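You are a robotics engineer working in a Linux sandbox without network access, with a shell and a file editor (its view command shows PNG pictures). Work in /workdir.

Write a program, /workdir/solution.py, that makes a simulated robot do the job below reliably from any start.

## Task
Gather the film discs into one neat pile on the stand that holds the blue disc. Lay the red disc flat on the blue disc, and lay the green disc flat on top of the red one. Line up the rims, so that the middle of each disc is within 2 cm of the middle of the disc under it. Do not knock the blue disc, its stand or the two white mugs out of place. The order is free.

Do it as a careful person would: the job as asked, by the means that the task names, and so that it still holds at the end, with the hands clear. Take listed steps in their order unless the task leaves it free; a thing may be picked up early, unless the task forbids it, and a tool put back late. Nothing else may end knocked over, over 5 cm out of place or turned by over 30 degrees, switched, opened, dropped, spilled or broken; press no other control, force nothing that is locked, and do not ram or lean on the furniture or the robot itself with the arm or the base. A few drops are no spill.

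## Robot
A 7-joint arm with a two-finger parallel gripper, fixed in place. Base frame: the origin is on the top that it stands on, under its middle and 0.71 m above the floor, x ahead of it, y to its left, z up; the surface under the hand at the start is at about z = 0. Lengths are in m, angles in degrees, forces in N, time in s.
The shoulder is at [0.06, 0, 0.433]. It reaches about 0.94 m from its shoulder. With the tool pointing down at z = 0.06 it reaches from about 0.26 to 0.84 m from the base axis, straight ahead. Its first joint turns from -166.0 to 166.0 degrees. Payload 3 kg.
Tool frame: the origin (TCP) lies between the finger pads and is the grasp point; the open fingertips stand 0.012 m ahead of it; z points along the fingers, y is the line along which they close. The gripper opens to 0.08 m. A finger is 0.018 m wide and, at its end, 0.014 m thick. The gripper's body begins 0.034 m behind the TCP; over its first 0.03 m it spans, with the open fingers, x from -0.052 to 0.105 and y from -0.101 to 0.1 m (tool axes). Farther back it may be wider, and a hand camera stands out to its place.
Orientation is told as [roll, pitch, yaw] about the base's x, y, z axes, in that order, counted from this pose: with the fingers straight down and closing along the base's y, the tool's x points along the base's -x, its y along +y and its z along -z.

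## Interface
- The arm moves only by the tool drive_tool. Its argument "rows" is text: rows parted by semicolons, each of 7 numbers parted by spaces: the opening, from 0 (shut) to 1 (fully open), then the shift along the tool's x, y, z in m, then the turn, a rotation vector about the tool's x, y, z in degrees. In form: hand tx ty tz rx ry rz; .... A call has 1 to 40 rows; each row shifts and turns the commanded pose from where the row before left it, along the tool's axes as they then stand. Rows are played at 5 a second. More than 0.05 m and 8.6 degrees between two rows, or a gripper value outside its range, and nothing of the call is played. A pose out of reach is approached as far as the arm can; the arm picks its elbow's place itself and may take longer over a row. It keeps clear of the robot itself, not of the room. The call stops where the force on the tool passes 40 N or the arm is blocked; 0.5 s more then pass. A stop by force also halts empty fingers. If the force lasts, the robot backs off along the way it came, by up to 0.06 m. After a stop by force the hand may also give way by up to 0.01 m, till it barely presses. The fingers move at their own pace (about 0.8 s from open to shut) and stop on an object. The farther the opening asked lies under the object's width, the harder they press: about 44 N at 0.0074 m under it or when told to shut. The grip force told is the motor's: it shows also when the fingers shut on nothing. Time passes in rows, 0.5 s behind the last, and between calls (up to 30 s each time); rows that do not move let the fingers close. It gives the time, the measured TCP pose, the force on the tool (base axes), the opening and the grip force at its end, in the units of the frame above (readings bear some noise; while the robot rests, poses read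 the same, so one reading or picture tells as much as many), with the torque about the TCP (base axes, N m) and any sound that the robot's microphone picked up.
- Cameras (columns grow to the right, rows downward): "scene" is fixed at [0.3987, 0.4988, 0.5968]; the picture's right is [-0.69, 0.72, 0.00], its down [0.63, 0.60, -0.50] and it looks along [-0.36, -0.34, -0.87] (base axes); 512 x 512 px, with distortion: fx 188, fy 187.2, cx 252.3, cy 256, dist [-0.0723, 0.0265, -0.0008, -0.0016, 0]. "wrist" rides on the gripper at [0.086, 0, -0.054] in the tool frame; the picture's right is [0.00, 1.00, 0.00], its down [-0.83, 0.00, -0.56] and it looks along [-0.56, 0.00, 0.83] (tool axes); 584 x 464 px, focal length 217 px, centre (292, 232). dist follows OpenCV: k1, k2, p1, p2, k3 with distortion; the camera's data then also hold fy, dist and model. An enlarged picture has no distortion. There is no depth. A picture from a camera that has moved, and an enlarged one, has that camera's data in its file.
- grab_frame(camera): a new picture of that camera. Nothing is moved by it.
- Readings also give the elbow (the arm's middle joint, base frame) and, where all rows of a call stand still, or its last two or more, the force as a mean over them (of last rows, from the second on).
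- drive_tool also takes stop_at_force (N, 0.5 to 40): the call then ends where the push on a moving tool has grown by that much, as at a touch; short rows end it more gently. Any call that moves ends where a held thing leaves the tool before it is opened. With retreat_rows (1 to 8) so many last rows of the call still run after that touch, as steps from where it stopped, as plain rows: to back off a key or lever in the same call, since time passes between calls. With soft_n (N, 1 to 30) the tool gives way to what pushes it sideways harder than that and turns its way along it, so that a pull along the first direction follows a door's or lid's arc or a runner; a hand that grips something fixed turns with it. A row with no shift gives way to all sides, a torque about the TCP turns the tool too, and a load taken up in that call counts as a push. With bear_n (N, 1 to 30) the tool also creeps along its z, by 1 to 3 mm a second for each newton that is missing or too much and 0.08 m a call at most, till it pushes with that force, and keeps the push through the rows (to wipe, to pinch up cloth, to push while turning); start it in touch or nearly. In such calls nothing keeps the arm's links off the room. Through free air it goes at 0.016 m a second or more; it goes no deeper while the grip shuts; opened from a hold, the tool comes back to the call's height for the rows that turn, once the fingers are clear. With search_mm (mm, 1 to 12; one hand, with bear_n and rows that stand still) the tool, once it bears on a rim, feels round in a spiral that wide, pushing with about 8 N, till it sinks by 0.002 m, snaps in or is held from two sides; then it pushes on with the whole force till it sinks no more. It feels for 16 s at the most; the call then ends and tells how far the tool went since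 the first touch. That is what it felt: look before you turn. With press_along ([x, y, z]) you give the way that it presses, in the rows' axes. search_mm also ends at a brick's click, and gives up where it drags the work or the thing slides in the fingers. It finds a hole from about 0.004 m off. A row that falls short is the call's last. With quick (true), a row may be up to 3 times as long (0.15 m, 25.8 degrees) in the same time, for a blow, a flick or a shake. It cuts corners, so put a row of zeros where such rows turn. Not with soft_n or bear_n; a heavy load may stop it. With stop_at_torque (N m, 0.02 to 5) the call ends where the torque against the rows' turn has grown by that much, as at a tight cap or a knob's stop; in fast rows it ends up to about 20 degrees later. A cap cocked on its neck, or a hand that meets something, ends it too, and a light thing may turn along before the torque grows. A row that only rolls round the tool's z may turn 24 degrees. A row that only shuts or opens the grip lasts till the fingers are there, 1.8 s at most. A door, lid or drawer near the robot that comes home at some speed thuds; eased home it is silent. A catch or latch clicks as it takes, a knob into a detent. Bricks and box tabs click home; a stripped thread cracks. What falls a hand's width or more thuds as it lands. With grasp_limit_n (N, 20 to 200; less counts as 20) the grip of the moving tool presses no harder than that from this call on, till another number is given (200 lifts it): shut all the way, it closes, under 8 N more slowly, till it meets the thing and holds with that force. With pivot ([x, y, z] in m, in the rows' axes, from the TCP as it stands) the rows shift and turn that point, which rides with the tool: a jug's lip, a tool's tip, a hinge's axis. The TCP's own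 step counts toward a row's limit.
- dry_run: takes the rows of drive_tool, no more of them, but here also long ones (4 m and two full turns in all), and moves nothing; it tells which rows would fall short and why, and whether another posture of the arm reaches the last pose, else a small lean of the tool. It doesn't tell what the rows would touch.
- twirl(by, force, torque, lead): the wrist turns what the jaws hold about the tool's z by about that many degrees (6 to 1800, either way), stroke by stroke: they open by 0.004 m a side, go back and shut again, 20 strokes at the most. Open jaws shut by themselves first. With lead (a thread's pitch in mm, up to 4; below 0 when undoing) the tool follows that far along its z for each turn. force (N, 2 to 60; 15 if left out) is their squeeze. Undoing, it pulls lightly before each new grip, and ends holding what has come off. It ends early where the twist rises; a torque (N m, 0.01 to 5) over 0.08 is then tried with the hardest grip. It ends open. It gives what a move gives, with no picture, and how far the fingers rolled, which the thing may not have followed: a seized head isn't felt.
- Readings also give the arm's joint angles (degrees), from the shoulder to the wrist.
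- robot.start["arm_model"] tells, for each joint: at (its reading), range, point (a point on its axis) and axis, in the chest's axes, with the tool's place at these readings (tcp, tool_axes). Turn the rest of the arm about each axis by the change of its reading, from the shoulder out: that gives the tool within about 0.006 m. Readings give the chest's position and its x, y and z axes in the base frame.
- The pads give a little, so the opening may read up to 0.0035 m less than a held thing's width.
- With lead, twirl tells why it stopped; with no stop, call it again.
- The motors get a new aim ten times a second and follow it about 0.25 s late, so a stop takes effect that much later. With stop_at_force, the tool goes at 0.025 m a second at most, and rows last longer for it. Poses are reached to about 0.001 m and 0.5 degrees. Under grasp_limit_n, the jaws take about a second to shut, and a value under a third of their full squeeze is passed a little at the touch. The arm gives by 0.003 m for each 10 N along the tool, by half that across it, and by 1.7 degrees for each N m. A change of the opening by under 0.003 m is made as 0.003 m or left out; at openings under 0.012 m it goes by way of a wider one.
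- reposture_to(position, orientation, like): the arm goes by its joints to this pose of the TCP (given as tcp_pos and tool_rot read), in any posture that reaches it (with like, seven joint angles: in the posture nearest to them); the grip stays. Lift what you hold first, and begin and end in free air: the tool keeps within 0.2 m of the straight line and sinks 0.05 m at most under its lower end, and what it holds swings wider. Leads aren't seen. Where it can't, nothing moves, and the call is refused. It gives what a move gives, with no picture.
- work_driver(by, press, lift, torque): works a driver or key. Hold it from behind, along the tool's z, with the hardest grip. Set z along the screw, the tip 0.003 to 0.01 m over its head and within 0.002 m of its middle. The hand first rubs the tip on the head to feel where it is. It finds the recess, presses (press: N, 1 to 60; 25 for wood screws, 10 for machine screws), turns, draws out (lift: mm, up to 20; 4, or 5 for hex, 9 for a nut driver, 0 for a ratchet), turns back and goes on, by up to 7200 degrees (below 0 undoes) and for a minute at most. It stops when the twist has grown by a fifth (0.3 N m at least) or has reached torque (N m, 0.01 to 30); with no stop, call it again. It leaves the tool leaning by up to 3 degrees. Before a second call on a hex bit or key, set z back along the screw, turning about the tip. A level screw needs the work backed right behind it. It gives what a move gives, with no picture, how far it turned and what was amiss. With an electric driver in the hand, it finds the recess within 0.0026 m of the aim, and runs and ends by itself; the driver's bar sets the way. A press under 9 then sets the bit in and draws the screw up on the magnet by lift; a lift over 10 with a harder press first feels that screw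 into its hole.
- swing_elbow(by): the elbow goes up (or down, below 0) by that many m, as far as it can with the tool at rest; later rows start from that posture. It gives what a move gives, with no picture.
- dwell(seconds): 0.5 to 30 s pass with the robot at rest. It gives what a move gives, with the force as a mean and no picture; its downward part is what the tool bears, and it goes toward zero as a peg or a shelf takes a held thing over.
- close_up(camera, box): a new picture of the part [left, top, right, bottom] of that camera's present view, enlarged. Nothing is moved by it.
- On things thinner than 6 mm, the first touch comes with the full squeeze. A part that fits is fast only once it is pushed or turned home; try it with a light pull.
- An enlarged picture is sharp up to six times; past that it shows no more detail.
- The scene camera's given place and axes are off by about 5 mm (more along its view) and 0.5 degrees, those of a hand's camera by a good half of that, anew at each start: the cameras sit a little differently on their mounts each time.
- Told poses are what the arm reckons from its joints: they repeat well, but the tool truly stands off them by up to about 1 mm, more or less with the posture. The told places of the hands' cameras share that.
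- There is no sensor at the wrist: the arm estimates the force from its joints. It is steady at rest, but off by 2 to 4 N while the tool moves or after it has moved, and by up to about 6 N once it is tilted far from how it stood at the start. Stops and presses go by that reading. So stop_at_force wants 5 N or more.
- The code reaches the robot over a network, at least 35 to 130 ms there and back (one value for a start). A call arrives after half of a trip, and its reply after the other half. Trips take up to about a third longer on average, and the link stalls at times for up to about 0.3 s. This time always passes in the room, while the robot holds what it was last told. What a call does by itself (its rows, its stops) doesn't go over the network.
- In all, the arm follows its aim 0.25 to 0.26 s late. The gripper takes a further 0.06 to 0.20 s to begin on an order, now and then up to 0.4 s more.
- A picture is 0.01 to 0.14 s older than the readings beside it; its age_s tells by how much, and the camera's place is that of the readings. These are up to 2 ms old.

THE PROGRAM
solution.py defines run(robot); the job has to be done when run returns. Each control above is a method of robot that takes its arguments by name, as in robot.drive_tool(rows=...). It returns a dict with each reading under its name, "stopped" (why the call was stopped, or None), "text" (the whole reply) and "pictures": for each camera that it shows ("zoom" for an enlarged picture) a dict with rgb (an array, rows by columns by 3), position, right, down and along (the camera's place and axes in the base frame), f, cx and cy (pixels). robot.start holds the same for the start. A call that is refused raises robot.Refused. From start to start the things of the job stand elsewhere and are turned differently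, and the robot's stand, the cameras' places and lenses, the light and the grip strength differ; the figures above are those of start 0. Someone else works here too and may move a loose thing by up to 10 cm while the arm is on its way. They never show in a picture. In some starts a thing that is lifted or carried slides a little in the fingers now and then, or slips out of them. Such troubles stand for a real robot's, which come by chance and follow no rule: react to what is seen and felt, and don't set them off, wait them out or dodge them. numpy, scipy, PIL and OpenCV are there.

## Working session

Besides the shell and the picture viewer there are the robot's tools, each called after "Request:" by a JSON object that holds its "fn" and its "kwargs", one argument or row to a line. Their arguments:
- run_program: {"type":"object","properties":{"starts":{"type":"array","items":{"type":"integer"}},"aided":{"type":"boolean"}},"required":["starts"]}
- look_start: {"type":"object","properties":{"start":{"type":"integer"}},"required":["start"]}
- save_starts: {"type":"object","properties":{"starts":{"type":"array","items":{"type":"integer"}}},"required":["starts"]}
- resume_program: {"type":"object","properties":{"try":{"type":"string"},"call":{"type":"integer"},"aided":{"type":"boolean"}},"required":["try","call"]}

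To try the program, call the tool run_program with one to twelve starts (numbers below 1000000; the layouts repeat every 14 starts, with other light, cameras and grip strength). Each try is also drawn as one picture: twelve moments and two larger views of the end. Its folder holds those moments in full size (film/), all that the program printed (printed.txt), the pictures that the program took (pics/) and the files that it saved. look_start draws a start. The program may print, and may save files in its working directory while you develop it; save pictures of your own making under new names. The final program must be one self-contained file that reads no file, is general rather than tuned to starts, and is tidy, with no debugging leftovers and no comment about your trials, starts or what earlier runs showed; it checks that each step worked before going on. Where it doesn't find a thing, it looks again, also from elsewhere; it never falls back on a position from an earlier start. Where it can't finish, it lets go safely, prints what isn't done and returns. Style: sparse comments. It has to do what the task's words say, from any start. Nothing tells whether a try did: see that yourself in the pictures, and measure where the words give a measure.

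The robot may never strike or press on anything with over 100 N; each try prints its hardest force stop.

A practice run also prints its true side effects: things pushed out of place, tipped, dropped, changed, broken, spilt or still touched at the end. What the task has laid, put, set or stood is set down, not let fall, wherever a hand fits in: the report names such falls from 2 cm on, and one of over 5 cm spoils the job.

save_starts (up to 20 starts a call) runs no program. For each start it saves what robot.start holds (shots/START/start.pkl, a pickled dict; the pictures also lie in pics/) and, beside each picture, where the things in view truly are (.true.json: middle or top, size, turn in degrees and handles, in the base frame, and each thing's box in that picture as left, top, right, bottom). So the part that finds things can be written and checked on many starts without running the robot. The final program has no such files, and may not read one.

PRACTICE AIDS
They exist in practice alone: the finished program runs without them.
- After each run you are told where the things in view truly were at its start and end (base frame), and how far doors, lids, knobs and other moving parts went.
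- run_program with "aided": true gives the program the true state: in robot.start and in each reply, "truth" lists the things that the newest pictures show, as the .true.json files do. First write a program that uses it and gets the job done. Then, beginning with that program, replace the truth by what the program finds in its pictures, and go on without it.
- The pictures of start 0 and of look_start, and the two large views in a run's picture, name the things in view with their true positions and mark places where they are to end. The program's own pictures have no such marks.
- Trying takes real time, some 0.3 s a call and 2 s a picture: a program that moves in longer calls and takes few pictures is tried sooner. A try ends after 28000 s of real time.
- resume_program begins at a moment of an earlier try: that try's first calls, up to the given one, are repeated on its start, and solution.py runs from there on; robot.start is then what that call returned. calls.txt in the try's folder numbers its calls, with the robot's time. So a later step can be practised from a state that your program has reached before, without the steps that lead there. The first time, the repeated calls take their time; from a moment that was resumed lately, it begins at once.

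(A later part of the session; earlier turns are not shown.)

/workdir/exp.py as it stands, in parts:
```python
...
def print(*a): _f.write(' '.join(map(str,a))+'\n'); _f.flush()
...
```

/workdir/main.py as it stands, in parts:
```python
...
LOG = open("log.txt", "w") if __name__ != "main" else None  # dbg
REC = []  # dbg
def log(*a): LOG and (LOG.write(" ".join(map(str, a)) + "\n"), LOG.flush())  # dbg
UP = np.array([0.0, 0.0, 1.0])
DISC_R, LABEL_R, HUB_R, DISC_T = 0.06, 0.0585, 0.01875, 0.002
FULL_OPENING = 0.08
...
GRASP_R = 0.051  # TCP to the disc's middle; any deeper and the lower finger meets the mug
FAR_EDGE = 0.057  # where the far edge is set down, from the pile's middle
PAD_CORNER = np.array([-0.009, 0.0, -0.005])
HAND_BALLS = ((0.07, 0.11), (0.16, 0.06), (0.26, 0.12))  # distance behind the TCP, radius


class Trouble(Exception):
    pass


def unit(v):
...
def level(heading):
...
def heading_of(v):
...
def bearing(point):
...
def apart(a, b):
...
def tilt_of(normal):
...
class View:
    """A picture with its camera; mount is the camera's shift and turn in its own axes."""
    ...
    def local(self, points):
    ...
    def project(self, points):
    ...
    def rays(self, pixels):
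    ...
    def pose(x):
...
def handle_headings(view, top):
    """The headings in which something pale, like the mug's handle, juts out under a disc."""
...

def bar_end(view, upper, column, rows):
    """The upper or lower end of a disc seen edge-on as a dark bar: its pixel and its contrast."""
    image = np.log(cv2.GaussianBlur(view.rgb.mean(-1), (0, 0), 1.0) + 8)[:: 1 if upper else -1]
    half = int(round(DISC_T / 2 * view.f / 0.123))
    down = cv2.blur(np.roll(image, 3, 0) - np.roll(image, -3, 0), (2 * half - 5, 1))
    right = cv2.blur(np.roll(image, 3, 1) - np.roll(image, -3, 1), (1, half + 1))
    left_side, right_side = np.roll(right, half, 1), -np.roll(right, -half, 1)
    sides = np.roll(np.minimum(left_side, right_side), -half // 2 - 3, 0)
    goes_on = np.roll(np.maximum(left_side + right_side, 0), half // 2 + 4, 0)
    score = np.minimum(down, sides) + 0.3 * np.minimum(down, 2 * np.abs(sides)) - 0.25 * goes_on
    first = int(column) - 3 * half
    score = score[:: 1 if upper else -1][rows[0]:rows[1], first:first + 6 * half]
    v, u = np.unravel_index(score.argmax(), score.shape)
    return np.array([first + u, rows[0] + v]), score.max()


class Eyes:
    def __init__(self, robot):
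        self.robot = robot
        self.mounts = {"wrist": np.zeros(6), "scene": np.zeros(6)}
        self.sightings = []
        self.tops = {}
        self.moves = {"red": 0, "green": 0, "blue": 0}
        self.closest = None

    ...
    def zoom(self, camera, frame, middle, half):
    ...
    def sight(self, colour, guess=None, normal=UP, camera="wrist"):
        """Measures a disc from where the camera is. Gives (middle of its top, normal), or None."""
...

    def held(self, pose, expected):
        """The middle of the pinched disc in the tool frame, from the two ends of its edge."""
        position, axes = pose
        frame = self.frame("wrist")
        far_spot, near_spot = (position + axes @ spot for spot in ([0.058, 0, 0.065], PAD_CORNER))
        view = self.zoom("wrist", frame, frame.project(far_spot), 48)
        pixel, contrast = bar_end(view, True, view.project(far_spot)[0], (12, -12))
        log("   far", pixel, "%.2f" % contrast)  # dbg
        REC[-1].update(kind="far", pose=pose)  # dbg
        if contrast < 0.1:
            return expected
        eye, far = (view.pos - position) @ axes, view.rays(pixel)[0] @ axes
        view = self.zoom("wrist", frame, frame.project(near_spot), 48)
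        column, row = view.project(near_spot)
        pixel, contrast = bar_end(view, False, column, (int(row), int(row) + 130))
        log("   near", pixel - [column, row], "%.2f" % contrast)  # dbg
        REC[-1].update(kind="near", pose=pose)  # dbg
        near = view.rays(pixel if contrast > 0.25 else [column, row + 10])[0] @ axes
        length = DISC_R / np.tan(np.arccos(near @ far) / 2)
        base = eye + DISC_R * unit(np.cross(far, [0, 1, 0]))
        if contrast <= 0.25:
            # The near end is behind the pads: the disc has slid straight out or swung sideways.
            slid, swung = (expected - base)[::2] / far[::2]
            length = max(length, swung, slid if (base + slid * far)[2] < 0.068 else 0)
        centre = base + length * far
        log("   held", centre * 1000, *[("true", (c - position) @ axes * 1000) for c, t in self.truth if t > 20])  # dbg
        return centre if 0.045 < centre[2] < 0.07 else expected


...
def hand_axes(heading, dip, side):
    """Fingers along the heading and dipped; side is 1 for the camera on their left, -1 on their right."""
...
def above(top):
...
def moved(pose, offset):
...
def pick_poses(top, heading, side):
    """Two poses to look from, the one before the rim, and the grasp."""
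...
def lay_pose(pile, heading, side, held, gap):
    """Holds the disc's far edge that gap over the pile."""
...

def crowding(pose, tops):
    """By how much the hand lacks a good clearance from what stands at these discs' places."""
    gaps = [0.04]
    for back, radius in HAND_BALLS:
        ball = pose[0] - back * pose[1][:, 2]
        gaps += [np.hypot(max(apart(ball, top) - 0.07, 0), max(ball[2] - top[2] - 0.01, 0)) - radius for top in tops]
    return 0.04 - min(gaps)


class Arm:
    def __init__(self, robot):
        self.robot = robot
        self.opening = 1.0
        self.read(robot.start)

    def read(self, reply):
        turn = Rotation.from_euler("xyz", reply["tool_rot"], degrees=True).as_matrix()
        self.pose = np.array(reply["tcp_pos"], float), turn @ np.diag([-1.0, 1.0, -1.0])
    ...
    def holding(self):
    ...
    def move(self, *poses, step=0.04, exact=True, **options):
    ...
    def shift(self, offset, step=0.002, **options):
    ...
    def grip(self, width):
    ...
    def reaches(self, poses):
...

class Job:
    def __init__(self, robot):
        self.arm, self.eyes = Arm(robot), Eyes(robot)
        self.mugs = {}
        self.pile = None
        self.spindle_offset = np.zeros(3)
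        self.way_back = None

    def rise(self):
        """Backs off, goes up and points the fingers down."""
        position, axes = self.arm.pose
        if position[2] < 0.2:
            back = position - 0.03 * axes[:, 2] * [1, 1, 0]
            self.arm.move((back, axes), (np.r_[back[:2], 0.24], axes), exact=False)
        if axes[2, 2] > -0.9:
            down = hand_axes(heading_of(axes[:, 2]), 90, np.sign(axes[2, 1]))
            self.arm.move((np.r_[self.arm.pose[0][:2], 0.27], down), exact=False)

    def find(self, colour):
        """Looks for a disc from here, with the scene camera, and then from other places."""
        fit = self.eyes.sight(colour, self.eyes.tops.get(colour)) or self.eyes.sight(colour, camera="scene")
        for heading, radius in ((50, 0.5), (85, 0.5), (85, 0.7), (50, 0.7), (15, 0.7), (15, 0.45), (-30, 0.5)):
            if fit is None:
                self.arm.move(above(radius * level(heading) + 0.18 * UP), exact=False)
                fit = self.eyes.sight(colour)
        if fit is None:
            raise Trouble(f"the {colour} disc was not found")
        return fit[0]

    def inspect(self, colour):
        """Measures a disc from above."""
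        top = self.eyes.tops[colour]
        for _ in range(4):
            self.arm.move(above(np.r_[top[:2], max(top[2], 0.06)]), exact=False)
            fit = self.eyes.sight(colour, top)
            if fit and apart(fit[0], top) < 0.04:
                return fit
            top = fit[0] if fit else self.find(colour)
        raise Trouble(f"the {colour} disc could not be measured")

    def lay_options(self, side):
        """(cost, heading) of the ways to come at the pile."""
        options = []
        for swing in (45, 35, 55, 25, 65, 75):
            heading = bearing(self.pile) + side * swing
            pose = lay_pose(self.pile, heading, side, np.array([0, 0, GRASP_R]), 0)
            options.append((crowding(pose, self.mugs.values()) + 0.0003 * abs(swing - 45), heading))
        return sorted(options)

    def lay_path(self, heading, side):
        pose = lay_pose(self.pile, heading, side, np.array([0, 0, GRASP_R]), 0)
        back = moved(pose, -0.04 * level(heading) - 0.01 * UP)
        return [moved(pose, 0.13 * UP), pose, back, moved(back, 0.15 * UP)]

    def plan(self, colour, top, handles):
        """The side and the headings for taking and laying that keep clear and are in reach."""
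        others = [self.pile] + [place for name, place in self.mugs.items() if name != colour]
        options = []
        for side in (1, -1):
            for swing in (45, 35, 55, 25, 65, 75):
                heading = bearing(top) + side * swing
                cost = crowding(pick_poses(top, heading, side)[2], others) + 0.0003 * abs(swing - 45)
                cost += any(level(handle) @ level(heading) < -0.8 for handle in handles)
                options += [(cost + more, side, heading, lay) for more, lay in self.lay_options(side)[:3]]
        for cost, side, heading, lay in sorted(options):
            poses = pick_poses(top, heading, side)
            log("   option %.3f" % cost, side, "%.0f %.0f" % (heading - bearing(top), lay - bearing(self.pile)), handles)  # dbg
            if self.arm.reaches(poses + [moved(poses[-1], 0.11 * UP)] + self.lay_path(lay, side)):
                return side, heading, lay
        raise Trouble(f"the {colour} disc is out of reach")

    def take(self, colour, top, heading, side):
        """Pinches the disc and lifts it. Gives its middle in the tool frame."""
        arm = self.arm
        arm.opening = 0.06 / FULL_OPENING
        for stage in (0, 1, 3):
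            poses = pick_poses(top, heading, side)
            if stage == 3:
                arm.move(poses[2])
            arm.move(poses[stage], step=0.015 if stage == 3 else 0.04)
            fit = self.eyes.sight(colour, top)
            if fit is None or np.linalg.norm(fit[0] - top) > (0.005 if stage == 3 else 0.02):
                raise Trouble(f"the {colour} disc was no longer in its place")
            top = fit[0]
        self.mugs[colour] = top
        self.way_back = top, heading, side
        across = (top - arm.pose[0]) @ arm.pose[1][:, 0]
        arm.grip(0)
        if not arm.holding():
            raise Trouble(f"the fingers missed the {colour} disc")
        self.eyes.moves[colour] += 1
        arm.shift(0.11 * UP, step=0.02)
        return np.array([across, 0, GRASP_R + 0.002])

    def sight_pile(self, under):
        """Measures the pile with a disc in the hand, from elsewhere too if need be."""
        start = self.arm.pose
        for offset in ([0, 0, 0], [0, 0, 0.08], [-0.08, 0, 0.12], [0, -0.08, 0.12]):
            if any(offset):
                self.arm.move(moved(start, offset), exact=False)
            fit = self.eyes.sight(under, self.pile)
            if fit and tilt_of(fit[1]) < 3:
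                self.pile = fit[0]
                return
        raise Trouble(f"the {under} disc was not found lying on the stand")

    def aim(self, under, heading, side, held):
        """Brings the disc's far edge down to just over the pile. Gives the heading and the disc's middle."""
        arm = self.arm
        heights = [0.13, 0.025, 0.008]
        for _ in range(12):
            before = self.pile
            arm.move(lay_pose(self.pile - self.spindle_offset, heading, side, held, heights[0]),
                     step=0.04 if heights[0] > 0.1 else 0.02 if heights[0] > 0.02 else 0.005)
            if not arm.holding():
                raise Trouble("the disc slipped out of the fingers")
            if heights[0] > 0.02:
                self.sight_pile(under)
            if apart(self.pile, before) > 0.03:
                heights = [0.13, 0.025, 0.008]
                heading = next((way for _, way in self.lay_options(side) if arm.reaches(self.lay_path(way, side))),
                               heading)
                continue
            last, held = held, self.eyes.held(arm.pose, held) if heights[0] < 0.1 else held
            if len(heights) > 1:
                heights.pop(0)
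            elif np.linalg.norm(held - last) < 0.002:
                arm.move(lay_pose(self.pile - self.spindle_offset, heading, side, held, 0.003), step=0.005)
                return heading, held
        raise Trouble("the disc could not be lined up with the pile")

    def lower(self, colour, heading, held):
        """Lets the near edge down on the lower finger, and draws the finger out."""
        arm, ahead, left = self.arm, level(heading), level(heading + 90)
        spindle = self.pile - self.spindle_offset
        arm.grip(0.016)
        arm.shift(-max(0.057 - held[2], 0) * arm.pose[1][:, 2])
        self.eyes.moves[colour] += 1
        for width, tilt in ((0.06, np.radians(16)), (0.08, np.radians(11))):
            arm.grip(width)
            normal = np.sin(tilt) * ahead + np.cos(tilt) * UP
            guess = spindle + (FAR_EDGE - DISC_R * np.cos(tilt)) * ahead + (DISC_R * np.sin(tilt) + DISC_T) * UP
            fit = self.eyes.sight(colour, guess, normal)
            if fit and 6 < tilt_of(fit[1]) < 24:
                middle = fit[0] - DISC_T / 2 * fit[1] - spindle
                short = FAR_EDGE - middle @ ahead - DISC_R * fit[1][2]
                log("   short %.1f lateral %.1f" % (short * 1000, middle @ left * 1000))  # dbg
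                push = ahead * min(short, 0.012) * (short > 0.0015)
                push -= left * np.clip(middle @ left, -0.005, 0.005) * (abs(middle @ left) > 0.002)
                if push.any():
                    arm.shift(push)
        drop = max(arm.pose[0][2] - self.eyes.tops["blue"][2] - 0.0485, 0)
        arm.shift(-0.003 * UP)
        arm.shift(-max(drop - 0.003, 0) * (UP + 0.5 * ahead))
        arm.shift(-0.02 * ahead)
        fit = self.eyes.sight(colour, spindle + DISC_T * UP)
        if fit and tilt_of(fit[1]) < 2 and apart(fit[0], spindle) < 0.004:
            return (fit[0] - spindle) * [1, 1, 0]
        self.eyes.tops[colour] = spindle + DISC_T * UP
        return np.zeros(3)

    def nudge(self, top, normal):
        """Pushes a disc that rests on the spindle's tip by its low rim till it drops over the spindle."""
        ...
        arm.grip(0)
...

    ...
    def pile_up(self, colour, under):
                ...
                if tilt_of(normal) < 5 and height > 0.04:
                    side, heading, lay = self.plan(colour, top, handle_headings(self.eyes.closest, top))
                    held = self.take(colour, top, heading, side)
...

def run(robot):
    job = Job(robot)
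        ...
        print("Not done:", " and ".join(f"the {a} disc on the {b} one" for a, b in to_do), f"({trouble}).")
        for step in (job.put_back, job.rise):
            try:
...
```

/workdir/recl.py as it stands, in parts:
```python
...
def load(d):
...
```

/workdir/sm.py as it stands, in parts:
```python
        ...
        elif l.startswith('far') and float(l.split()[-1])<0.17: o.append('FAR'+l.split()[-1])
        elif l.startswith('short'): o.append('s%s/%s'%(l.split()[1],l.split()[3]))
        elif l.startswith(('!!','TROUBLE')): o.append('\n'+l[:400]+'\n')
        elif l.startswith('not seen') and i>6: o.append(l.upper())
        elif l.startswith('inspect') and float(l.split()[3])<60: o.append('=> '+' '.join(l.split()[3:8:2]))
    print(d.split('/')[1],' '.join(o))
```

```bash
cd /workdir && grep -v saw runs/014_start31/log.txt | cut -c1-260; grep -v saw runs/014_start36/log.txt | cut -c1-260 | tail -23
```

```text
['stopped', 'text', 'taken', 'truth', 'pictures'] taken
1 15 23 every row is in reach || every row is in reach
1 25 21 every row is in reach || every row is in reach
1 35 19 every row is in reach || every row is in reach
1 45 19 every row is in reach || every row is in reach
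1 55 18 every row is in reach || every row is in reach
1 65 18 every row is in reach || every row is in reach
1 75 17 every row is in reach || every row is in reach
-1 15 23 every row is in reach || every row is in reach
-1 25 21 every row is in reach || every row is in reach
-1 35 20 every row is in reach || every row is in reach
-1 45 19 every row is in reach || every row is in reach
-1 55 18 every row is in reach || every row is in reach
-1 65 18 every row is in reach || every row is in reach
-1 75 17 every row is in reach || every row is in reach
[ 1.2 -0.2 -1.4] [ 0.6  0.5 -1.7] [ 0.6  0.5 -1.7] [ 1.1 -0.2 -1.2]
[ 0.2 -0.3 -0.3] [ 0.2  0.6 -0.8] [ 0.3  0.5 -0.8] [ 0.4 -0.4 -0.4]
[ 0.8  0.1 -1.2] [ 0.9  0.9 -1.5] [ 0.9  0.9 -1.5] [ 0.8  0.1 -1.2]
[ 1.   0.2 -0.7] [ 1.   0.8 -1.1] [ 1.   0.8 -1.2] [ 1.1  0.1 -0.8]
[ 0.9 -0.  -1.5] [ 1.2  1.1 -1.6] [ 1.2  1.  -1.5] [ 0.9 -0.  -1.2]
[ 1.  -0.4 -1.3] [ 1.3  0.5 -1.3] [ 1.3  0.5 -1.3] [ 1.2 -0.3 -1.3]
[ 0.8 -0.6 -1.3] [ 1.   0.4 -1.5] [ 1.   0.4 -1.4] [ 0.7 -0.6 -1.3]
[ 0.4 -0.8 -0.5] [ 0.6 -0.  -0.8] [ 0.7  0.1 -0.9] [ 0.8 -0.7 -0.9]
[ 0.3 -0.1 -1.1] [ 0.4  1.  -1.5] [ 0.5  1.  -1.5] [ 0.4 -0.  -1.2]
1 15 23 every row is in reach || every row is in reach
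1 25 21 every row is in reach || every row is in reach
1 35 20 every row is in reach || every row is in reach
1 45 18 every row is in reach || every row is in reach
1 55 19 every row is in reach || every row is in reach
1 65 18 every row is in reach || every row is in reach
1 75 16 every row is in reach || every row is in reach
-1 15 22 every row is in reach || every row is in reach
-1 25 21 every row is in reach || every row is in reach
-1 35 21 every row is in reach || every row is in reach
-1 45 19 every row is in reach || every row is in reach
-1 55 18 every row is in reach || every row is in reach
-1 65 17 every row is in reach || every row is in reach
-1 75 17 every row is in reach || every row is in reach
[-0.6  0.5  0.5] [-0.2  1.3  1. ] [-0.2  1.3  1. ] [-0.6  0.5  0.4]
[-0.  -0.2  1. ] [-0.1  0.7  1.3] [-0.2  0.6  1.3] [-0.1 -0.3  0.8]
[-0.2 -0.9 -0.3] [-0.1  0.2  0.5] [-0.   0.3  0.6] [-0.1 -0.6 -0.1]
[-0.  -0.5  0.8] [-0.1  0.4  1.1] [-0.1  0.4  1.2] [-0.  -0.6  0.8]
[-0.1 -0.5 -0.1] [-0.1  0.5  0.5] [-0.1  0.5  0.6] [-0.2 -0.5  0. ]
[-0.4 -0.2  0. ] [-0.4  0.5  0.5] [-0.4  0.5  0.6] [-0.1 -0.2  0.1]
[-0.2  0.1  0. ] [-0.2  0.9  0.5] [-0.3  0.9  0.5] [-0.4  0.1  0.1]
[ 0.3 -1.6  0.5] [ 0.4 -0.5  1. ] [ 0.4 -0.5  0.9] [-0.  -0.8  0.3]
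[ 0.4  0.3 -0.5] [0.3 1.1 0.2] [0.2 1.  0.4] [-0.2  0.2  0.4]
```

```bash
cd /workdir && python - <<'E'
import json,numpy as np
from main import *
B=np.array([(0,0.065,-0.07,0.042),(0,-0.065,-0.07,0.042),(0,0,-0.07,0.052),(0.08,0,-0.07,0.045),(0,0,-0.15,0.055),(0,0,-0.25,0.1)])
def gap(pose,tops):
    c=pose[0]+B[:,:3]@pose[1].T
    return min((np.hypot(np.maximum(np.linalg.norm((c-t)[:,:2],axis=1)-0.065,0),np.maximum(c[:,2]-t[2]-0.005,0))-B[:,3]).min() for t in tops)
for s in range(14):
    T=[np.array(t['centre']) for c in('scene','wrist') for t in json.load(open(f'shots/{s}/pics/000_{c}.true.json'))['things'] if t['name']=='film disc']
    S,Rd,G=min(T,key=lambda c:c[2]),min(T,key=lambda c:c[0]),max(T,key=lambda c:c[0])
    o='%2d r %.2f %.2f %.2f'%(s,*[apart(c,np.array([.06,0,0])) for c in(Rd,G,S)])
    for side in(-1,1):
        o+=' | lay'
        for sw in(15,25,35,45,55):
            h=bearing(S)+side*sw; p=lay_pose(S,h,side,np.array([0,0,.053]),0)
            o+=' %4.0f'%(1000*gap(moved(p,-0.04*level(h)-0.01*UP),[Rd,G]))
        o+=' R %4.0f'%(1000*gap(pick_poses(Rd,bearing(Rd)+side*45,side)[2],[S,G]))+' G %4.0f'%(1000*gap(pick_poses(G,bearing(G)+side*45,side)[2],[S,Rd]))
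    print(o)
E
```

```text
 0 r 0.54 0.53 0.67 | lay   81   57   21   -1   -5 R  386 G   80 | lay   43    8  -11  -12  -12 R   74 G  327
 1 r 0.74 0.53 0.67 | lay   81  108  137  118   74 R  352 G  155 | lay   43    8  -11  -12  -12 R   52 G  327
 2 r 0.63 0.56 0.73 | lay   74   73   31    1  -10 R  365 G  111 | lay   31   -1  -12  -12  -12 R   65 G  337
 3 r 0.66 0.56 0.73 | lay   59   34    7  -19  -41 R  255 G  100 | lay   31   -1  -12  -12  -12 R  -19 G  337
 4 r 0.61 0.64 0.76 | lay   83   39    5  -10  -12 R  378 G   79 | lay   64   25   -5  -12  -12 R   99 G  323
 5 r 0.49 0.54 0.66 | lay   83   42   13    1    6 R  410 G   65 | lay   60   21   -6  -12  -12 R   93 G  317
 6 r 0.62 0.59 0.71 | lay   49   20   -7  -27  -40 R  272 G   51 | lay   55   23   -5  -12  -12 R   19 G  320
 7 r 0.81 0.61 0.78 | lay   76  102  104   64   26 R  244 G  175 | lay   34    1  -12  -12  -12 R   41 G  338
 8 r 0.63 0.57 0.72 | lay   43   19   -8  -35  -42 R  260 G   68 | lay   46   10  -11  -12  -12 R   -6 G  329
 9 r 0.79 0.57 0.72 | lay   83  110  138  133   89 R  373 G  159 | lay   46   10  -11  -12  -12 R   65 G  329
10 r 0.81 0.57 0.72 | lay   83  110  138  161  117 R  392 G  159 | lay   46   10  -11  -12  -12 R   74 G  329
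11 r 0.66 0.57 0.72 | lay   83   78   36    2  -12 R  313 G  120 | lay   46   10  -11  -12  -12 R   54 G  329
12 r 0.73 0.59 0.71 | lay   94  122  127   80   41 R  357 G  145 | lay   62   23   -5  -12  -12 R   71 G  320
13 r 0.59 0.53 0.67 | lay   81   67   26   -4  -12 R  333 G   97 | lay   43    8  -11  -12  -12 R   54 G  327
```

```bash
cd /workdir && python - <<'E'
s=open('main.py').read()
def rep(a,b,n=1):
    global s
    assert s.count(a)==n,(a,s.count(a))
    s=s.replace(a,b)
def between(a,b,new):
    global s
    i=s.index(a); j=s.index(b,i)
    s=s[:i]+new+s[j:]
between('HAND_BALLS =','\n\n\nclass Trouble','''HAND_BALLS = np.array([(0, 0.065, -0.07, 0.042), (0, -0.065, -0.07, 0.042), (0, 0, -0.07, 0.052),
                       (0.08, 0, -0.07, 0.045), (0, 0, -0.15, 0.055), (0, 0, -0.25, 0.1)])  # x, y, z, radius''')
between('def bar_end(','class Eyes','''def bar_ends(view, upper, column, slack):
    """For each row, how much a dark upright bar seems to end there, and in which column."""
    image = np.log(cv2.GaussianBlur(view.rgb.mean(-1), (0, 0), 1.0) + 8)[:: 1 if upper else -1]
    half = int(round(DISC_T / 2 * view.f / 0.123))
    down = cv2.blur(np.roll(image, 3, 0) - np.roll(image, -3, 0), (2 * half - 5, 1))
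    right = cv2.blur(np.roll(image, 3, 1) - np.roll(image, -3, 1), (1, half + 1))
    left_side, right_side = np.roll(right, half, 1), -np.roll(right, -half, 1)
    sides = np.roll(np.minimum(left_side, right_side), -half // 2 - 3, 0)
    goes_on = np.roll(np.maximum(left_side + right_side, 0), half // 2 + 4, 0)
    score = np.minimum(down, sides) + 0.3 * np.minimum(down, 2 * np.abs(sides)) - 0.25 * goes_on
    score[:12] = score[-12:] = 0
    first = int(column) - slack
    score = score[:: 1 if upper else -1, first:first + 2 * slack + 1]
    return score.max(1), first + score.argmax(1)


''')
rep('''    def __init__(self, robot):
        self.robot = robot
        self.mounts = {"wrist": np.zeros(6), "scene": np.zeros(6)}
''','''    def __init__(self, robot, start_pose):
        self.robot = robot
        self.mounts = {"wrist": np.zeros(6), "scene": np.zeros(6)}
        first = View(robot.start["pictures"]["wrist"], self.mounts["wrist"])
        self.tool_in_camera = first.local(start_pose[0]), first.axes.T @ start_pose[1]
''')
rep('self.closest','self.last_view',2)
rep('self.eyes.closest','self.eyes.last_view')
between('    def held(self','\n\n# Poses','''    def tool_pose(self, view):
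        return view.told_pos + view.told_axes @ self.tool_in_camera[0], view.told_axes @ self.tool_in_camera[1]

    def held(self, known):
        """The pinched disc's middle in the tool frame, from the two ends of its edge, and whether both showed."""
        frame = self.frame("wrist")
        position, axes = self.tool_pose(frame)
        spot = position + axes @ [0.058, 0, 0.065]
        view = self.zoom("wrist", frame, frame.project(spot), 48)
        scores, columns = bar_ends(view, True, view.project(spot)[0], 24)
        row = scores.argmax()
        log("   far", columns[row], row, "%.2f" % scores[row])  # dbg
        REC[-1].update(kind="far", pose=(position, axes))  # dbg
        if scores[row] < 0.1:
            return known, False
        position, axes = self.tool_pose(view)
        eye, far = (view.pos - position) @ axes, view.rays([columns[row], row])[0] @ axes
        base = eye + DISC_R * unit(np.cross(far, [0, 1, 0]))

        spot = position + axes @ (PAD_CORNER + [0, eye[1] + 0.123 * far[1], 0])
        view = self.zoom("wrist", frame, frame.project(spot), 48)
        column, pad_row = view.project(spot).astype(int)
        scores, columns = bar_ends(view, False, column, 8)
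        ends = pad_row + np.flatnonzero(scores[pad_row:pad_row + 130] > 0.25)
        row = ends[0] + scores[ends[0]:ends[0] + 8].argmax() if len(ends) else pad_row + 10
        log("   near", columns[row] - column, row - pad_row, "%.2f" % scores[row])  # dbg
        REC[-1].update(kind="near", pose=(position, axes))  # dbg
        near = view.rays([column, row])[0] @ self.tool_pose(view)[1]
        length = DISC_R / np.tan(np.arccos(near @ far) / 2)
        if not len(ends):
            # The near end is behind the pads, so the disc has slid straight out or swung sideways.
            # Too long a guess sets it down short, which can be put right.
            slid, swung = (known - base)[::2] / far[::2]
            slid = min(slid, (0.0645 - base[2]) / far[2]) if slid < swung + 0.03 else swung
            length = max(length, slid, swung) + 0.0015
        centre = base + length * far
        log("   held", centre * 1000, "known %.1f" % (known[0] * 1000), *[("true", (c - position) @ axes * 1000) for c, t in self.truth if t > 20])  # dbg
        return (centre, len(ends) > 0) if 0.045 < centre[2] < 0.07 else (known, False)
''')
between('def crowding(','class Arm','''def crowding(pose, tops):
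    """By how much the hand lacks a good clearance from what stands at these discs' places."""
    balls = pose[0] + HAND_BALLS[:, :3] @ pose[1].T
    gap = 0.015
    for top in tops:
        beside = np.maximum(np.linalg.norm((balls - top)[:, :2], axis=1) - 0.065, 0)
        over = np.maximum(balls[:, 2] - top[2] - 0.005, 0)
        gap = min(gap, (np.hypot(beside, over) - HAND_BALLS[:, 3]).min())
    return 0.015 - gap


''')
between('class Job:','def run(robot)','''class Job:
    def __init__(self, robot):
        self.arm = Arm(robot)
        self.eyes = Eyes(robot, self.arm.pose)
        self.mugs = {}
        self.pile = None
        self.off_spindle = np.zeros(3)
        self.tried = []
        self.way_back = None

    def spindle(self):
        return self.pile - self.off_spindle

    def rise(self):
        """Goes up and points the fingers down."""
        position, axes = self.arm.pose
        back = (position - 0.02 * axes[:, 2])[:2]
        poses = [(np.r_[back, max(position[2], 0.24)], axes)]
        if axes[2, 2] > -0.8:
            poses.append((np.r_[back, 0.27], hand_axes(heading_of(axes[:, 2]), 90, np.sign(axes[2, 1]))))
        self.arm.move(*poses, exact=False)

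    def find(self, colour):
        """Looks for a disc from here, with the scene camera, and then from other places."""
        fit = self.eyes.sight(colour, self.eyes.tops.get(colour)) or self.eyes.sight(colour, camera="scene")
        for heading, radius in ((50, 0.5), (85, 0.5), (85, 0.7), (50, 0.7), (15, 0.7), (15, 0.45), (-30, 0.5)):
            if fit is None:
                self.arm.move(above(radius * level(heading) + 0.18 * UP), exact=False)
                fit = self.eyes.sight(colour)
        if fit is None:
            raise Trouble(f"the {colour} disc was not found")
        return fit[0]

    def inspect(self, colour):
        """Measures a disc from above."""
        top = self.eyes.tops[colour]
        for _ in range(4):
            self.arm.move(above(np.r_[top[:2], max(top[2], 0.06)]), exact=False)
            fit = self.eyes.sight(colour, top)
            if fit and apart(fit[0], top) < 0.04:
                return fit
            top = fit[0] if fit else self.find(colour)
        raise Trouble(f"the {colour} disc could not be measured")

    def lay_path(self, heading, side):
        pose = lay_pose(self.pile, heading, side, np.array([0, 0, GRASP_R]), 0)
        back = moved(pose, -0.04 * level(heading) - 0.01 * UP)
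        return [moved(pose, 0.13 * UP), pose, back, moved(back, 0.15 * UP)]

    def lay_options(self, side):
        """(cost, heading) of the ways to come at the pile, the best first."""
        headings = [(swing, bearing(self.pile) + side * swing) for swing in range(15, 76, 10)]
        return sorted((crowding(self.lay_path(heading, side)[2], self.mugs.values()) + 0.0003 * abs(swing - 44),
                       heading) for swing, heading in headings)

    def plan(self, colour, top, handles):
        """The side and the headings for taking and laying that keep clear and are in reach."""
        others = [self.pile] + [place for name, place in self.mugs.items() if name != colour]
        options = []
        for side in (-1, 1):
            for swing in range(35, 76, 10):
                heading = bearing(top) + side * swing
                cost = crowding(pick_poses(top, heading, side)[2], others) + 0.0003 * abs(swing - 49)
                cost += 0.02 * (side > 0) + 0.015 * self.tried.count((colour, side, swing))
                cost += any(level(handle) @ level(heading) < -0.8 for handle in handles)
                options += [(cost + more, side, swing, lay) for more, lay in self.lay_options(side)[:3]]
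        for cost, side, swing, lay in sorted(options):
            heading = bearing(top) + side * swing
            poses = pick_poses(top, heading, side)
            log("   option %.3f" % cost, side, "%.0f %.0f" % (heading - bearing(top), lay - bearing(self.pile)), handles)  # dbg
            if self.arm.reaches(poses + [moved(poses[-1], 0.11 * UP)] + self.lay_path(lay, side)):
                self.tried.append((colour, side, swing))
                return side, heading, lay
        raise Trouble(f"the {colour} disc is out of reach")

    def take(self, colour, top, heading, side):
        """Pinches the disc and lifts it. Gives its middle in the tool frame."""
        arm = self.arm
        arm.opening = 0.06 / FULL_OPENING
        for stage in (0, 1, 3):
            poses = pick_poses(top, heading, side)
            if stage == 3:
                arm.move(poses[2])
            arm.move(poses[stage], step=0.015 if stage == 3 else 0.04)
            fit = self.eyes.sight(colour, top)
            if fit is None or np.linalg.norm(fit[0] - top) > (0.005 if stage == 3 else 0.02):
                raise Trouble(f"the {colour} disc was no longer in its place")
            top = fit[0]
        self.mugs[colour] = top
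        self.way_back = top, heading, side
        position, axes = self.eyes.tool_pose(self.eyes.last_view)
        arm.grip(0)
        self.eyes.moves[colour] += 1
        if not arm.holding():
            raise Trouble(f"the fingers missed the {colour} disc")
        arm.shift(0.11 * UP, step=0.02)
        return np.array([(top - position) @ axes[:, 0], 0, GRASP_R + 0.002])

    def sight_pile(self, under):
        """Measures the pile with a disc in the hand, from elsewhere too if need be."""
        start = self.arm.pose
        for offset in ([0, 0, 0], [0, 0, 0.08], [-0.08, 0, 0.12], [0, -0.08, 0.12]):
            if any(offset):
                self.arm.move(moved(start, offset), exact=False)
            fit = self.eyes.sight(under, self.pile)
            if fit and tilt_of(fit[1]) < 3:
                self.pile = fit[0]
                return
        raise Trouble(f"the {under} disc was not found lying on the stand")

    def aim(self, under, heading, side, known):
        """Brings the disc's far edge down to just over the pile. Gives the heading and the disc's middle."""
        arm, held, stage = self.arm, known, 0
        for _ in range(12):
            gap, step = ((0.13, 0.04), (0.025, 0.02), (0.008, 0.005))[stage]
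            pile, last = self.pile, held
            arm.move(lay_pose(self.spindle(), heading, side, held, gap), step=step)
            if not arm.holding():
                raise Trouble("the disc slipped out of the fingers")
            if stage < 2:
                self.sight_pile(under)
            if apart(self.pile, pile) > 0.03:
                ways = (way for _, way in self.lay_options(side) if arm.reaches(self.lay_path(way, side)))
                heading, stage = next(ways, heading), 0
                continue
            if stage > 0:
                held, sure = self.eyes.held(known)
                known = held if sure else known
            if stage == 2 and np.linalg.norm(held - last) < 0.002:
                held = held + FAULT.get("held", 0)  # dbg
                arm.move(lay_pose(self.spindle(), heading, side, held, 0.003), step=step)
                return heading, held
            stage = min(stage + 1, 2)
        raise Trouble("the disc could not be lined up with the pile")

    def lower(self, colour, heading, held):
        """Lets the near edge down on the lower finger and draws the finger out. Gives the disc's offset."""
        arm, spindle, ahead, left = self.arm, self.spindle(), level(heading), level(heading + 90)
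        arm.grip(0.016)
        arm.shift(-max(0.057 - held[2], 0) * arm.pose[1][:, 2])
        for width, tilt in ((0.06, np.radians(16)), (0.08, np.radians(11))):
            arm.grip(width)
            guess = spindle + (FAR_EDGE - DISC_R * np.cos(tilt)) * ahead + (DISC_R * np.sin(tilt) + DISC_T) * UP
            fit = self.eyes.sight(colour, guess, np.sin(tilt) * ahead + np.cos(tilt) * UP)
            if fit and fit[1] @ ahead > 0.1:
                middle = fit[0] - DISC_T / 2 * fit[1] - spindle
                short, aside = FAR_EDGE - middle @ ahead - DISC_R * fit[1][2], middle @ left
                log("   short %.1f lateral %.1f tilt %.1f" % (short * 1000, aside * 1000, tilt_of(fit[1])))  # dbg
                push = ahead * min(short - 0.0005, 0.012) * (short > 0.002)
                push -= left * np.clip(aside, -0.005, 0.005) * (abs(aside) > 0.002)
                push *= FAULT.get("push", 1)  # dbg
                if push.any():
                    arm.shift(push)
        drop = arm.pose[0][2] - self.eyes.tops["blue"][2] - 0.0485  # any lower and the hand meets the table
        arm.shift(-0.003 * UP)
        arm.shift(-max(drop - 0.003, 0) * (UP + 0.5 * ahead))
        arm.shift(-0.02 * ahead)
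        self.eyes.tops[colour] = spindle + DISC_T * UP
        fit = self.eyes.sight(colour, spindle + DISC_T * UP)
        threaded = fit and tilt_of(fit[1]) < 2 and apart(fit[0], spindle) < 0.004
        return (fit[0] - spindle) * [1, 1, 0] if threaded else np.zeros(3)

    def nudge(self, top, normal, further):
        """Pushes a disc that rests on the spindle's tip by its low rim, so that it drops over the spindle."""
        arm, spindle = self.arm, self.spindle()
        outward = unit((top - spindle + 0.02 * normal) * [1, 1, 0])
        ahead, left = level(bearing(spindle)), level(bearing(spindle) + 90)
        sole = max(min(spindle[2] - 0.007, top[2] - DISC_R * np.hypot(*normal[:2]) - 0.007), spindle[2] - 0.014)
        corner = 0.0095 * np.clip(4 * outward @ ahead, -1, 1) * ahead + 0.013 * np.clip(4 * outward @ left, -1, 1) * left
        turn = [(arm.pose[0], arm.pose[1]), (arm.pose[0], hand_axes(bearing(spindle) + 180, 90, 1))]
        for lean in np.radians([0, 12, 24, 34]):
            z = np.sin(lean) * ahead - np.cos(lean) * UP
            axes = np.array([np.cross(-left, z), -left, z]).T
            end = spindle + (DISC_R - further) * outward + corner
            end = end + z * ((spindle[2] - sole - 0.009 * np.sin(lean)) / np.cos(lean) - 0.012), axes
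            start = moved(end, (apart(top, spindle) + 0.008) * outward)
            if arm.reaches(turn + [moved(start, 0.12 * UP + 0.015 * ahead), moved(start, 0.015 * ahead), end]):
                break
        else:
            raise Trouble("the disc's low rim is out of reach")
        log("   nudge lean %.0f" % np.degrees(lean), "outward %.0f" % (heading_of(outward) - bearing(spindle)), "sole %.1f" % (sole * 1000))  # dbg
        arm.opening = 0
        try:
            arm.move(turn[1], moved(start, 0.12 * UP), moved(start, 0.04 * UP))
            arm.move(start, step=0.005, stop_at_force=10)
            arm.move(end, step=0.001, stop_at_force=10)
            arm.move(start)
        finally:
            arm.move(moved(arm.pose, 0.15 * UP), *turn[::-1], exact=False)
            arm.grip(FULL_OPENING)

    def let_go(self):
        """Sets a disc that is still held back on its mug, opens the hand and backs off."""
        arm = self.arm
        if arm.holding():
            grasp = pick_poses(*self.way_back)[-1]
            arm.move((np.r_[arm.pose[0][:2], max(arm.pose[0][2], 0.22)], arm.pose[1]),
                     moved(grasp, 0.11 * UP), exact=False)
            arm.move(moved(grasp, 0.002 * UP), step=0.01, exact=False)
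        if arm.opening < 0.7:
            arm.grip(0.06)
        if arm.pose[0][2] < 0.16:
            arm.shift(-0.03 * arm.pose[1][:, 2] * [1, 1, 0], step=0.01, exact=False)

    def pile_up(self, colour, under):
        """Looks where the disc is and does what that calls for, till it lies flat on the pile."""
        offset, nudges, why = np.zeros(3), 0, "it does not lie flat on the pile"
        for steps_left in range(7, -1, -1):
            top, normal = self.inspect(colour)
            height = top[2] - self.pile[2] - DISC_T
            log("inspect", colour, "height %.1f tilt %.1f apart %.1f" % (height * 1000, tilt_of(normal), apart(top, self.pile) * 1000), self.arm.reply["clock"])  # dbg
            if tilt_of(normal) < 2.5 and abs(height) < 0.004:
                self.pile, self.off_spindle = top, offset
                return
            on_mug = tilt_of(normal) < 5 and height > 0.04
            if not (on_mug or apart(top, self.pile) < 0.05 and height > -0.004):
                raise Trouble(f"the {colour} disc has fallen where the fingers cannot get under it")
            if not steps_left:
                break
            try:
                if on_mug:
                    side, heading, lay = self.plan(colour, top, handle_headings(self.eyes.last_view, top))
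                    held = self.take(colour, top, heading, side)
                    offset = self.lower(colour, *self.aim(under, lay, side, held))
                else:
                    nudges += 1
                    self.nudge(top, normal, 0.0015 * min(nudges - 1, 2))
            except Trouble as trouble:
                why = trouble
                log("TROUBLE", why)  # dbg
                self.let_go()
            self.rise()
        raise Trouble(why)

    def survey(self):
        self.mugs = {colour: self.find(colour) for colour in ("red", "green")}
        self.find("blue")
        self.pile = self.inspect("blue")[0]


''')
rep('(job.put_back, job.rise)','(job.let_go, job.rise)')
rep('REC = []  # dbg','REC, FAULT = [], {}  # dbg')
open('main.py','w').write(s)
E
cat > fault.py <<'E'

_pile_up = Job.pile_up
def pile_up(self, colour, under):
    k = int(self.arm.robot.start["tcp_pos"][2] * 1e4) + (colour == "green") * 3
    FAULT.update(push=0, held=np.array([[0, 0, -9], [0, 0, 10], [8, 0, 0], [-8, 0, 0], [6, 0, -8], [0, 0, -14]][k % 6]) * 1e-3)
    log("FAULT", FAULT["held"] * 1000)
    _pile_up(self, colour, under)
Job.pile_up = pile_up
E
cat main.py fault.py > solution.py
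python - <<'E'
s=open('/workdir/sm.py').read()
s=s.replace("elif l.startswith(('!!','TROUBLE')): o.append('\\n'+l[:400]+'\\n')","""elif l.startswith('!!'): o.append('!!'+' | '.join(x for x in l.split(' | ') if re.match('!! clock|tcp_pos|heard|stopped|out of|force',x))[2:260])
        elif l.startswith(('TROUBLE','FAULT','nudge','TABLE')): o.append(l)""")
s=s.replace("'s%s/%s'%(l.split()[1],l.split()[3])","'s%s/%s/%s'%tuple(l.split()[1:6:2])")
open('/workdir/sm.py','w').write(s)
E
```

```text
(no output)
```

Request:
{"fn": "run_program", "kwargs": {
  "starts": [43,45,46,48,49,50,47,51],
  "aided": true
}}

```text
start 43: the program ran to its end; ended at 138 s after 126 calls; force stops 0; side effects: none; picture: runs/015_start43/film.png
truly, at the start (base frame, m): film disc middle [0.038, 0.74, 0.096], turned -45.0 degrees; film disc middle [0.438, 0.552, 0.023], turned -45.0 degrees; film disc middle [0.516, 0.262, 0.096], turned -45.0 degrees; mug middle [0.529, 0.275, 0.048], turned 45.0 degrees; first disc stand middle [0.438, 0.552, 0.017], turned -45.0 degrees
truly, at the end (base frame, m): film disc middle [0.436, 0.552, 0.024], turned -80.0 degrees; film disc middle [0.438, 0.551, 0.023], turned -44.0 degrees; film disc middle [0.437, 0.552, 0.026], turned -15.0 degrees; first disc stand middle [0.438, 0.552, 0.017], turned -45.0 degrees; mug middle [0.529, 0.274, 0.048], turned 45.0 degrees
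The red and the green disc lie flat on the blue one.

start 45: the program ran to its end; ended at 183 s after 152 calls; force stops 0; side effects: none; picture: runs/015_start45/film.png
truly, at the start (base frame, m): film disc middle [0.206, 0.643, 0.096], turned -45.0 degrees; film disc middle [0.438, 0.622, 0.023], turned -45.0 degrees; film disc middle [0.516, 0.332, 0.096], turned -45.0 degrees; mug middle [0.529, 0.345, 0.048], turned 45.0 degrees; first disc stand middle [0.438, 0.622, 0.017], turned -45.0 degrees; mug middle [0.218, 0.655, 0.048], turned 45.0 degrees
truly, at the end (base frame, m): film disc middle [0.435, 0.619, 0.024], turned -55.0 degrees; film disc middle [0.438, 0.621, 0.026], turned 2.0 degrees; first disc stand middle [0.437, 0.62, 0.017], turned -45.0 degrees; mug middle [0.218, 0.655, 0.048], turned 45.0 degrees; mug middle [0.529, 0.345, 0.048], turned 45.0 degrees
The red and the green disc lie flat on the blue one.

start 46: the program ran to its end; ended at 124 s after 164 calls; force stops 0; side effects: disc doesn't lie flat; picture: runs/015_start46/film.png
truly, at the start (base frame, m): film disc middle [0.175, 0.6, 0.096], turned -45.0 degrees; film disc middle [0.544, 0.587, 0.023], turned -45.0 degrees; film disc middle [0.622, 0.297, 0.096], turned -45.0 degrees; mug middle [0.188, 0.612, 0.048], turned 45.0 degrees
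truly, at the end (base frame, m): film disc middle [0.544, 0.588, 0.024], turned -54.0 degrees; film disc middle [0.544, 0.588, 0.023], turned -46.0 degrees; film disc middle [0.572, 0.6, 0.03], turned 1.0 degrees; first disc stand middle [0.544, 0.587, 0.017], turned -45.0 degrees; mug middle [0.635, 0.31, 0.048], turned 45.0 degrees; mug middle [0.188, 0.612, 0.048], turned 45.0 degrees
Not done: the green disc on the red one (the disc's low rim is out of reach).

start 48: the program ran to its end; ended at 124 s after 128 calls; force stops 0; side effects: none; picture: runs/015_start48/film.png
truly, at the start (base frame, m): film disc middle [0.269, 0.579, 0.096], turned -45.0 degrees; film disc middle [0.509, 0.552, 0.023], turned -45.0 degrees; film disc middle [0.587, 0.262, 0.096], turned -45.0 degrees; mug middle [0.6, 0.274, 0.048], turned 45.0 degrees
truly, at the end (base frame, m): film disc middle [0.508, 0.551, 0.024], turned -43.0 degrees; film disc middle [0.508, 0.55, 0.023], turned -43.0 degrees; film disc middle [0.509, 0.55, 0.026], turned 1.0 degrees; first disc stand middle [0.509, 0.552, 0.017], turned -45.0 degrees; mug middle [0.282, 0.592, 0.048], turned 45.0 degrees; mug middle [0.6, 0.274, 0.048], turned 45.0 degrees
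The red and the green disc lie flat on the blue one.

start 49: the program ran to its end; ended at 54 s after 108 calls; force stops 0; side effects: disc doesn't lie flat; picture: runs/015_start49/film.png
truly, at the start (base frame, m): film disc middle [0.224, 0.79, 0.096], turned -45.0 degrees; film disc middle [0.473, 0.658, 0.023], turned -45.0 degrees; film disc middle [0.551, 0.368, 0.096], turned -45.0 degrees; mug middle [0.564, 0.381, 0.048], turned 45.0 degrees
truly, at the end (base frame, m): film disc middle [0.501, 0.662, 0.03], turned -65.0 degrees; film disc middle [0.473, 0.658, 0.023], turned -45.0 degrees; film disc middle [0.551, 0.368, 0.096], turned -45.0 degrees; first disc stand middle [0.474, 0.658, 0.017], turned -45.0 degrees; mug middle [0.564, 0.381, 0.048], turned 45.0 degrees; mug middle [0.236, 0.803, 0.048], turned 45.0 degrees
Not done: the red disc on the blue one and the green disc on the red one (the disc's low rim is out of reach).

start 50: the program ran to its end; ended at 244 s after 186 calls; force stops 0; side effects: disc doesn't lie flat; picture: runs/015_start50/film.png
truly, at the start (base frame, m): film disc middle [0.246, 0.602, 0.096], turned -45.0 degrees; film disc middle [0.474, 0.587, 0.023], turned -45.0 degrees; film disc middle [0.552, 0.297, 0.096], turned -45.0 degrees; mug middle [0.259, 0.615, 0.048], turned 45.0 degrees; first disc stand middle [0.474, 0.587, 0.017], turned -45.0 degrees; mug middle [0.564, 0.31, 0.048], turned 45.0 degrees
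truly, at the end (base frame, m): film disc middle [0.467, 0.581, 0.024], turned -42.0 degrees; film disc middle [0.467, 0.581, 0.023], turned -45.0 degrees; film disc middle [0.476, 0.585, 0.034], turned -5.0 degrees; first disc stand middle [0.468, 0.583, 0.017], turned -45.0 degrees; mug middle [0.259, 0.615, 0.048], turned 45.0 degrees; mug middle [0.564, 0.31, 0.048], turned 45.0 degrees
Not done: the green disc on the red one (it does not lie flat on the pile).

start 47: the program ran to its end; ended at 254 s after 186 calls; force stops 0; side effects: disc doesn't lie flat; picture: runs/015_start47/film.png
truly, at the start (base frame, m): film disc middle [0.061, 0.485, 0.096], turned -45.0 degrees; film disc middle [0.474, 0.516, 0.023], turned -45.0 degrees; film disc middle [0.551, 0.226, 0.096], turned -45.0 degrees; mug middle [0.073, 0.498, 0.048], turned 45.0 degrees
truly, at the end (base frame, m): film disc middle [0.467, 0.512, 0.024], turned -72.0 degrees; film disc middle [0.475, 0.516, 0.034], turned -9.0 degrees; first disc stand middle [0.469, 0.513, 0.017], turned -45.0 degrees; mug middle [0.564, 0.239, 0.048], turned 45.0 degrees; mug middle [0.073, 0.498, 0.048], turned 45.0 degrees
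Not done: the green disc on the red one (it does not lie flat on the pile).

start 51: the program ran to its end; ended at 126 s after 127 calls; force stops 0; side effects: none; picture: runs/015_start51/film.png
truly, at the start (base frame, m): film disc middle [0.058, 0.79, 0.096], turned -45.0 degrees; film disc middle [0.474, 0.587, 0.023], turned -45.0 degrees; film disc middle [0.551, 0.297, 0.096], turned -45.0 degrees; mug middle [0.564, 0.31, 0.048], turned 45.0 degrees
truly, at the end (base frame, m): film disc middle [0.471, 0.587, 0.024], turned -80.0 degrees; film disc middle [0.471, 0.587, 0.023], turned -44.0 degrees; film disc middle [0.472, 0.587, 0.026], turned -21.0 degrees; first disc stand middle [0.472, 0.587, 0.017], turned -45.0 degrees; mug middle [0.564, 0.31, 0.048], turned 45.0 degrees
The red and the green disc lie flat on the blue one.
```

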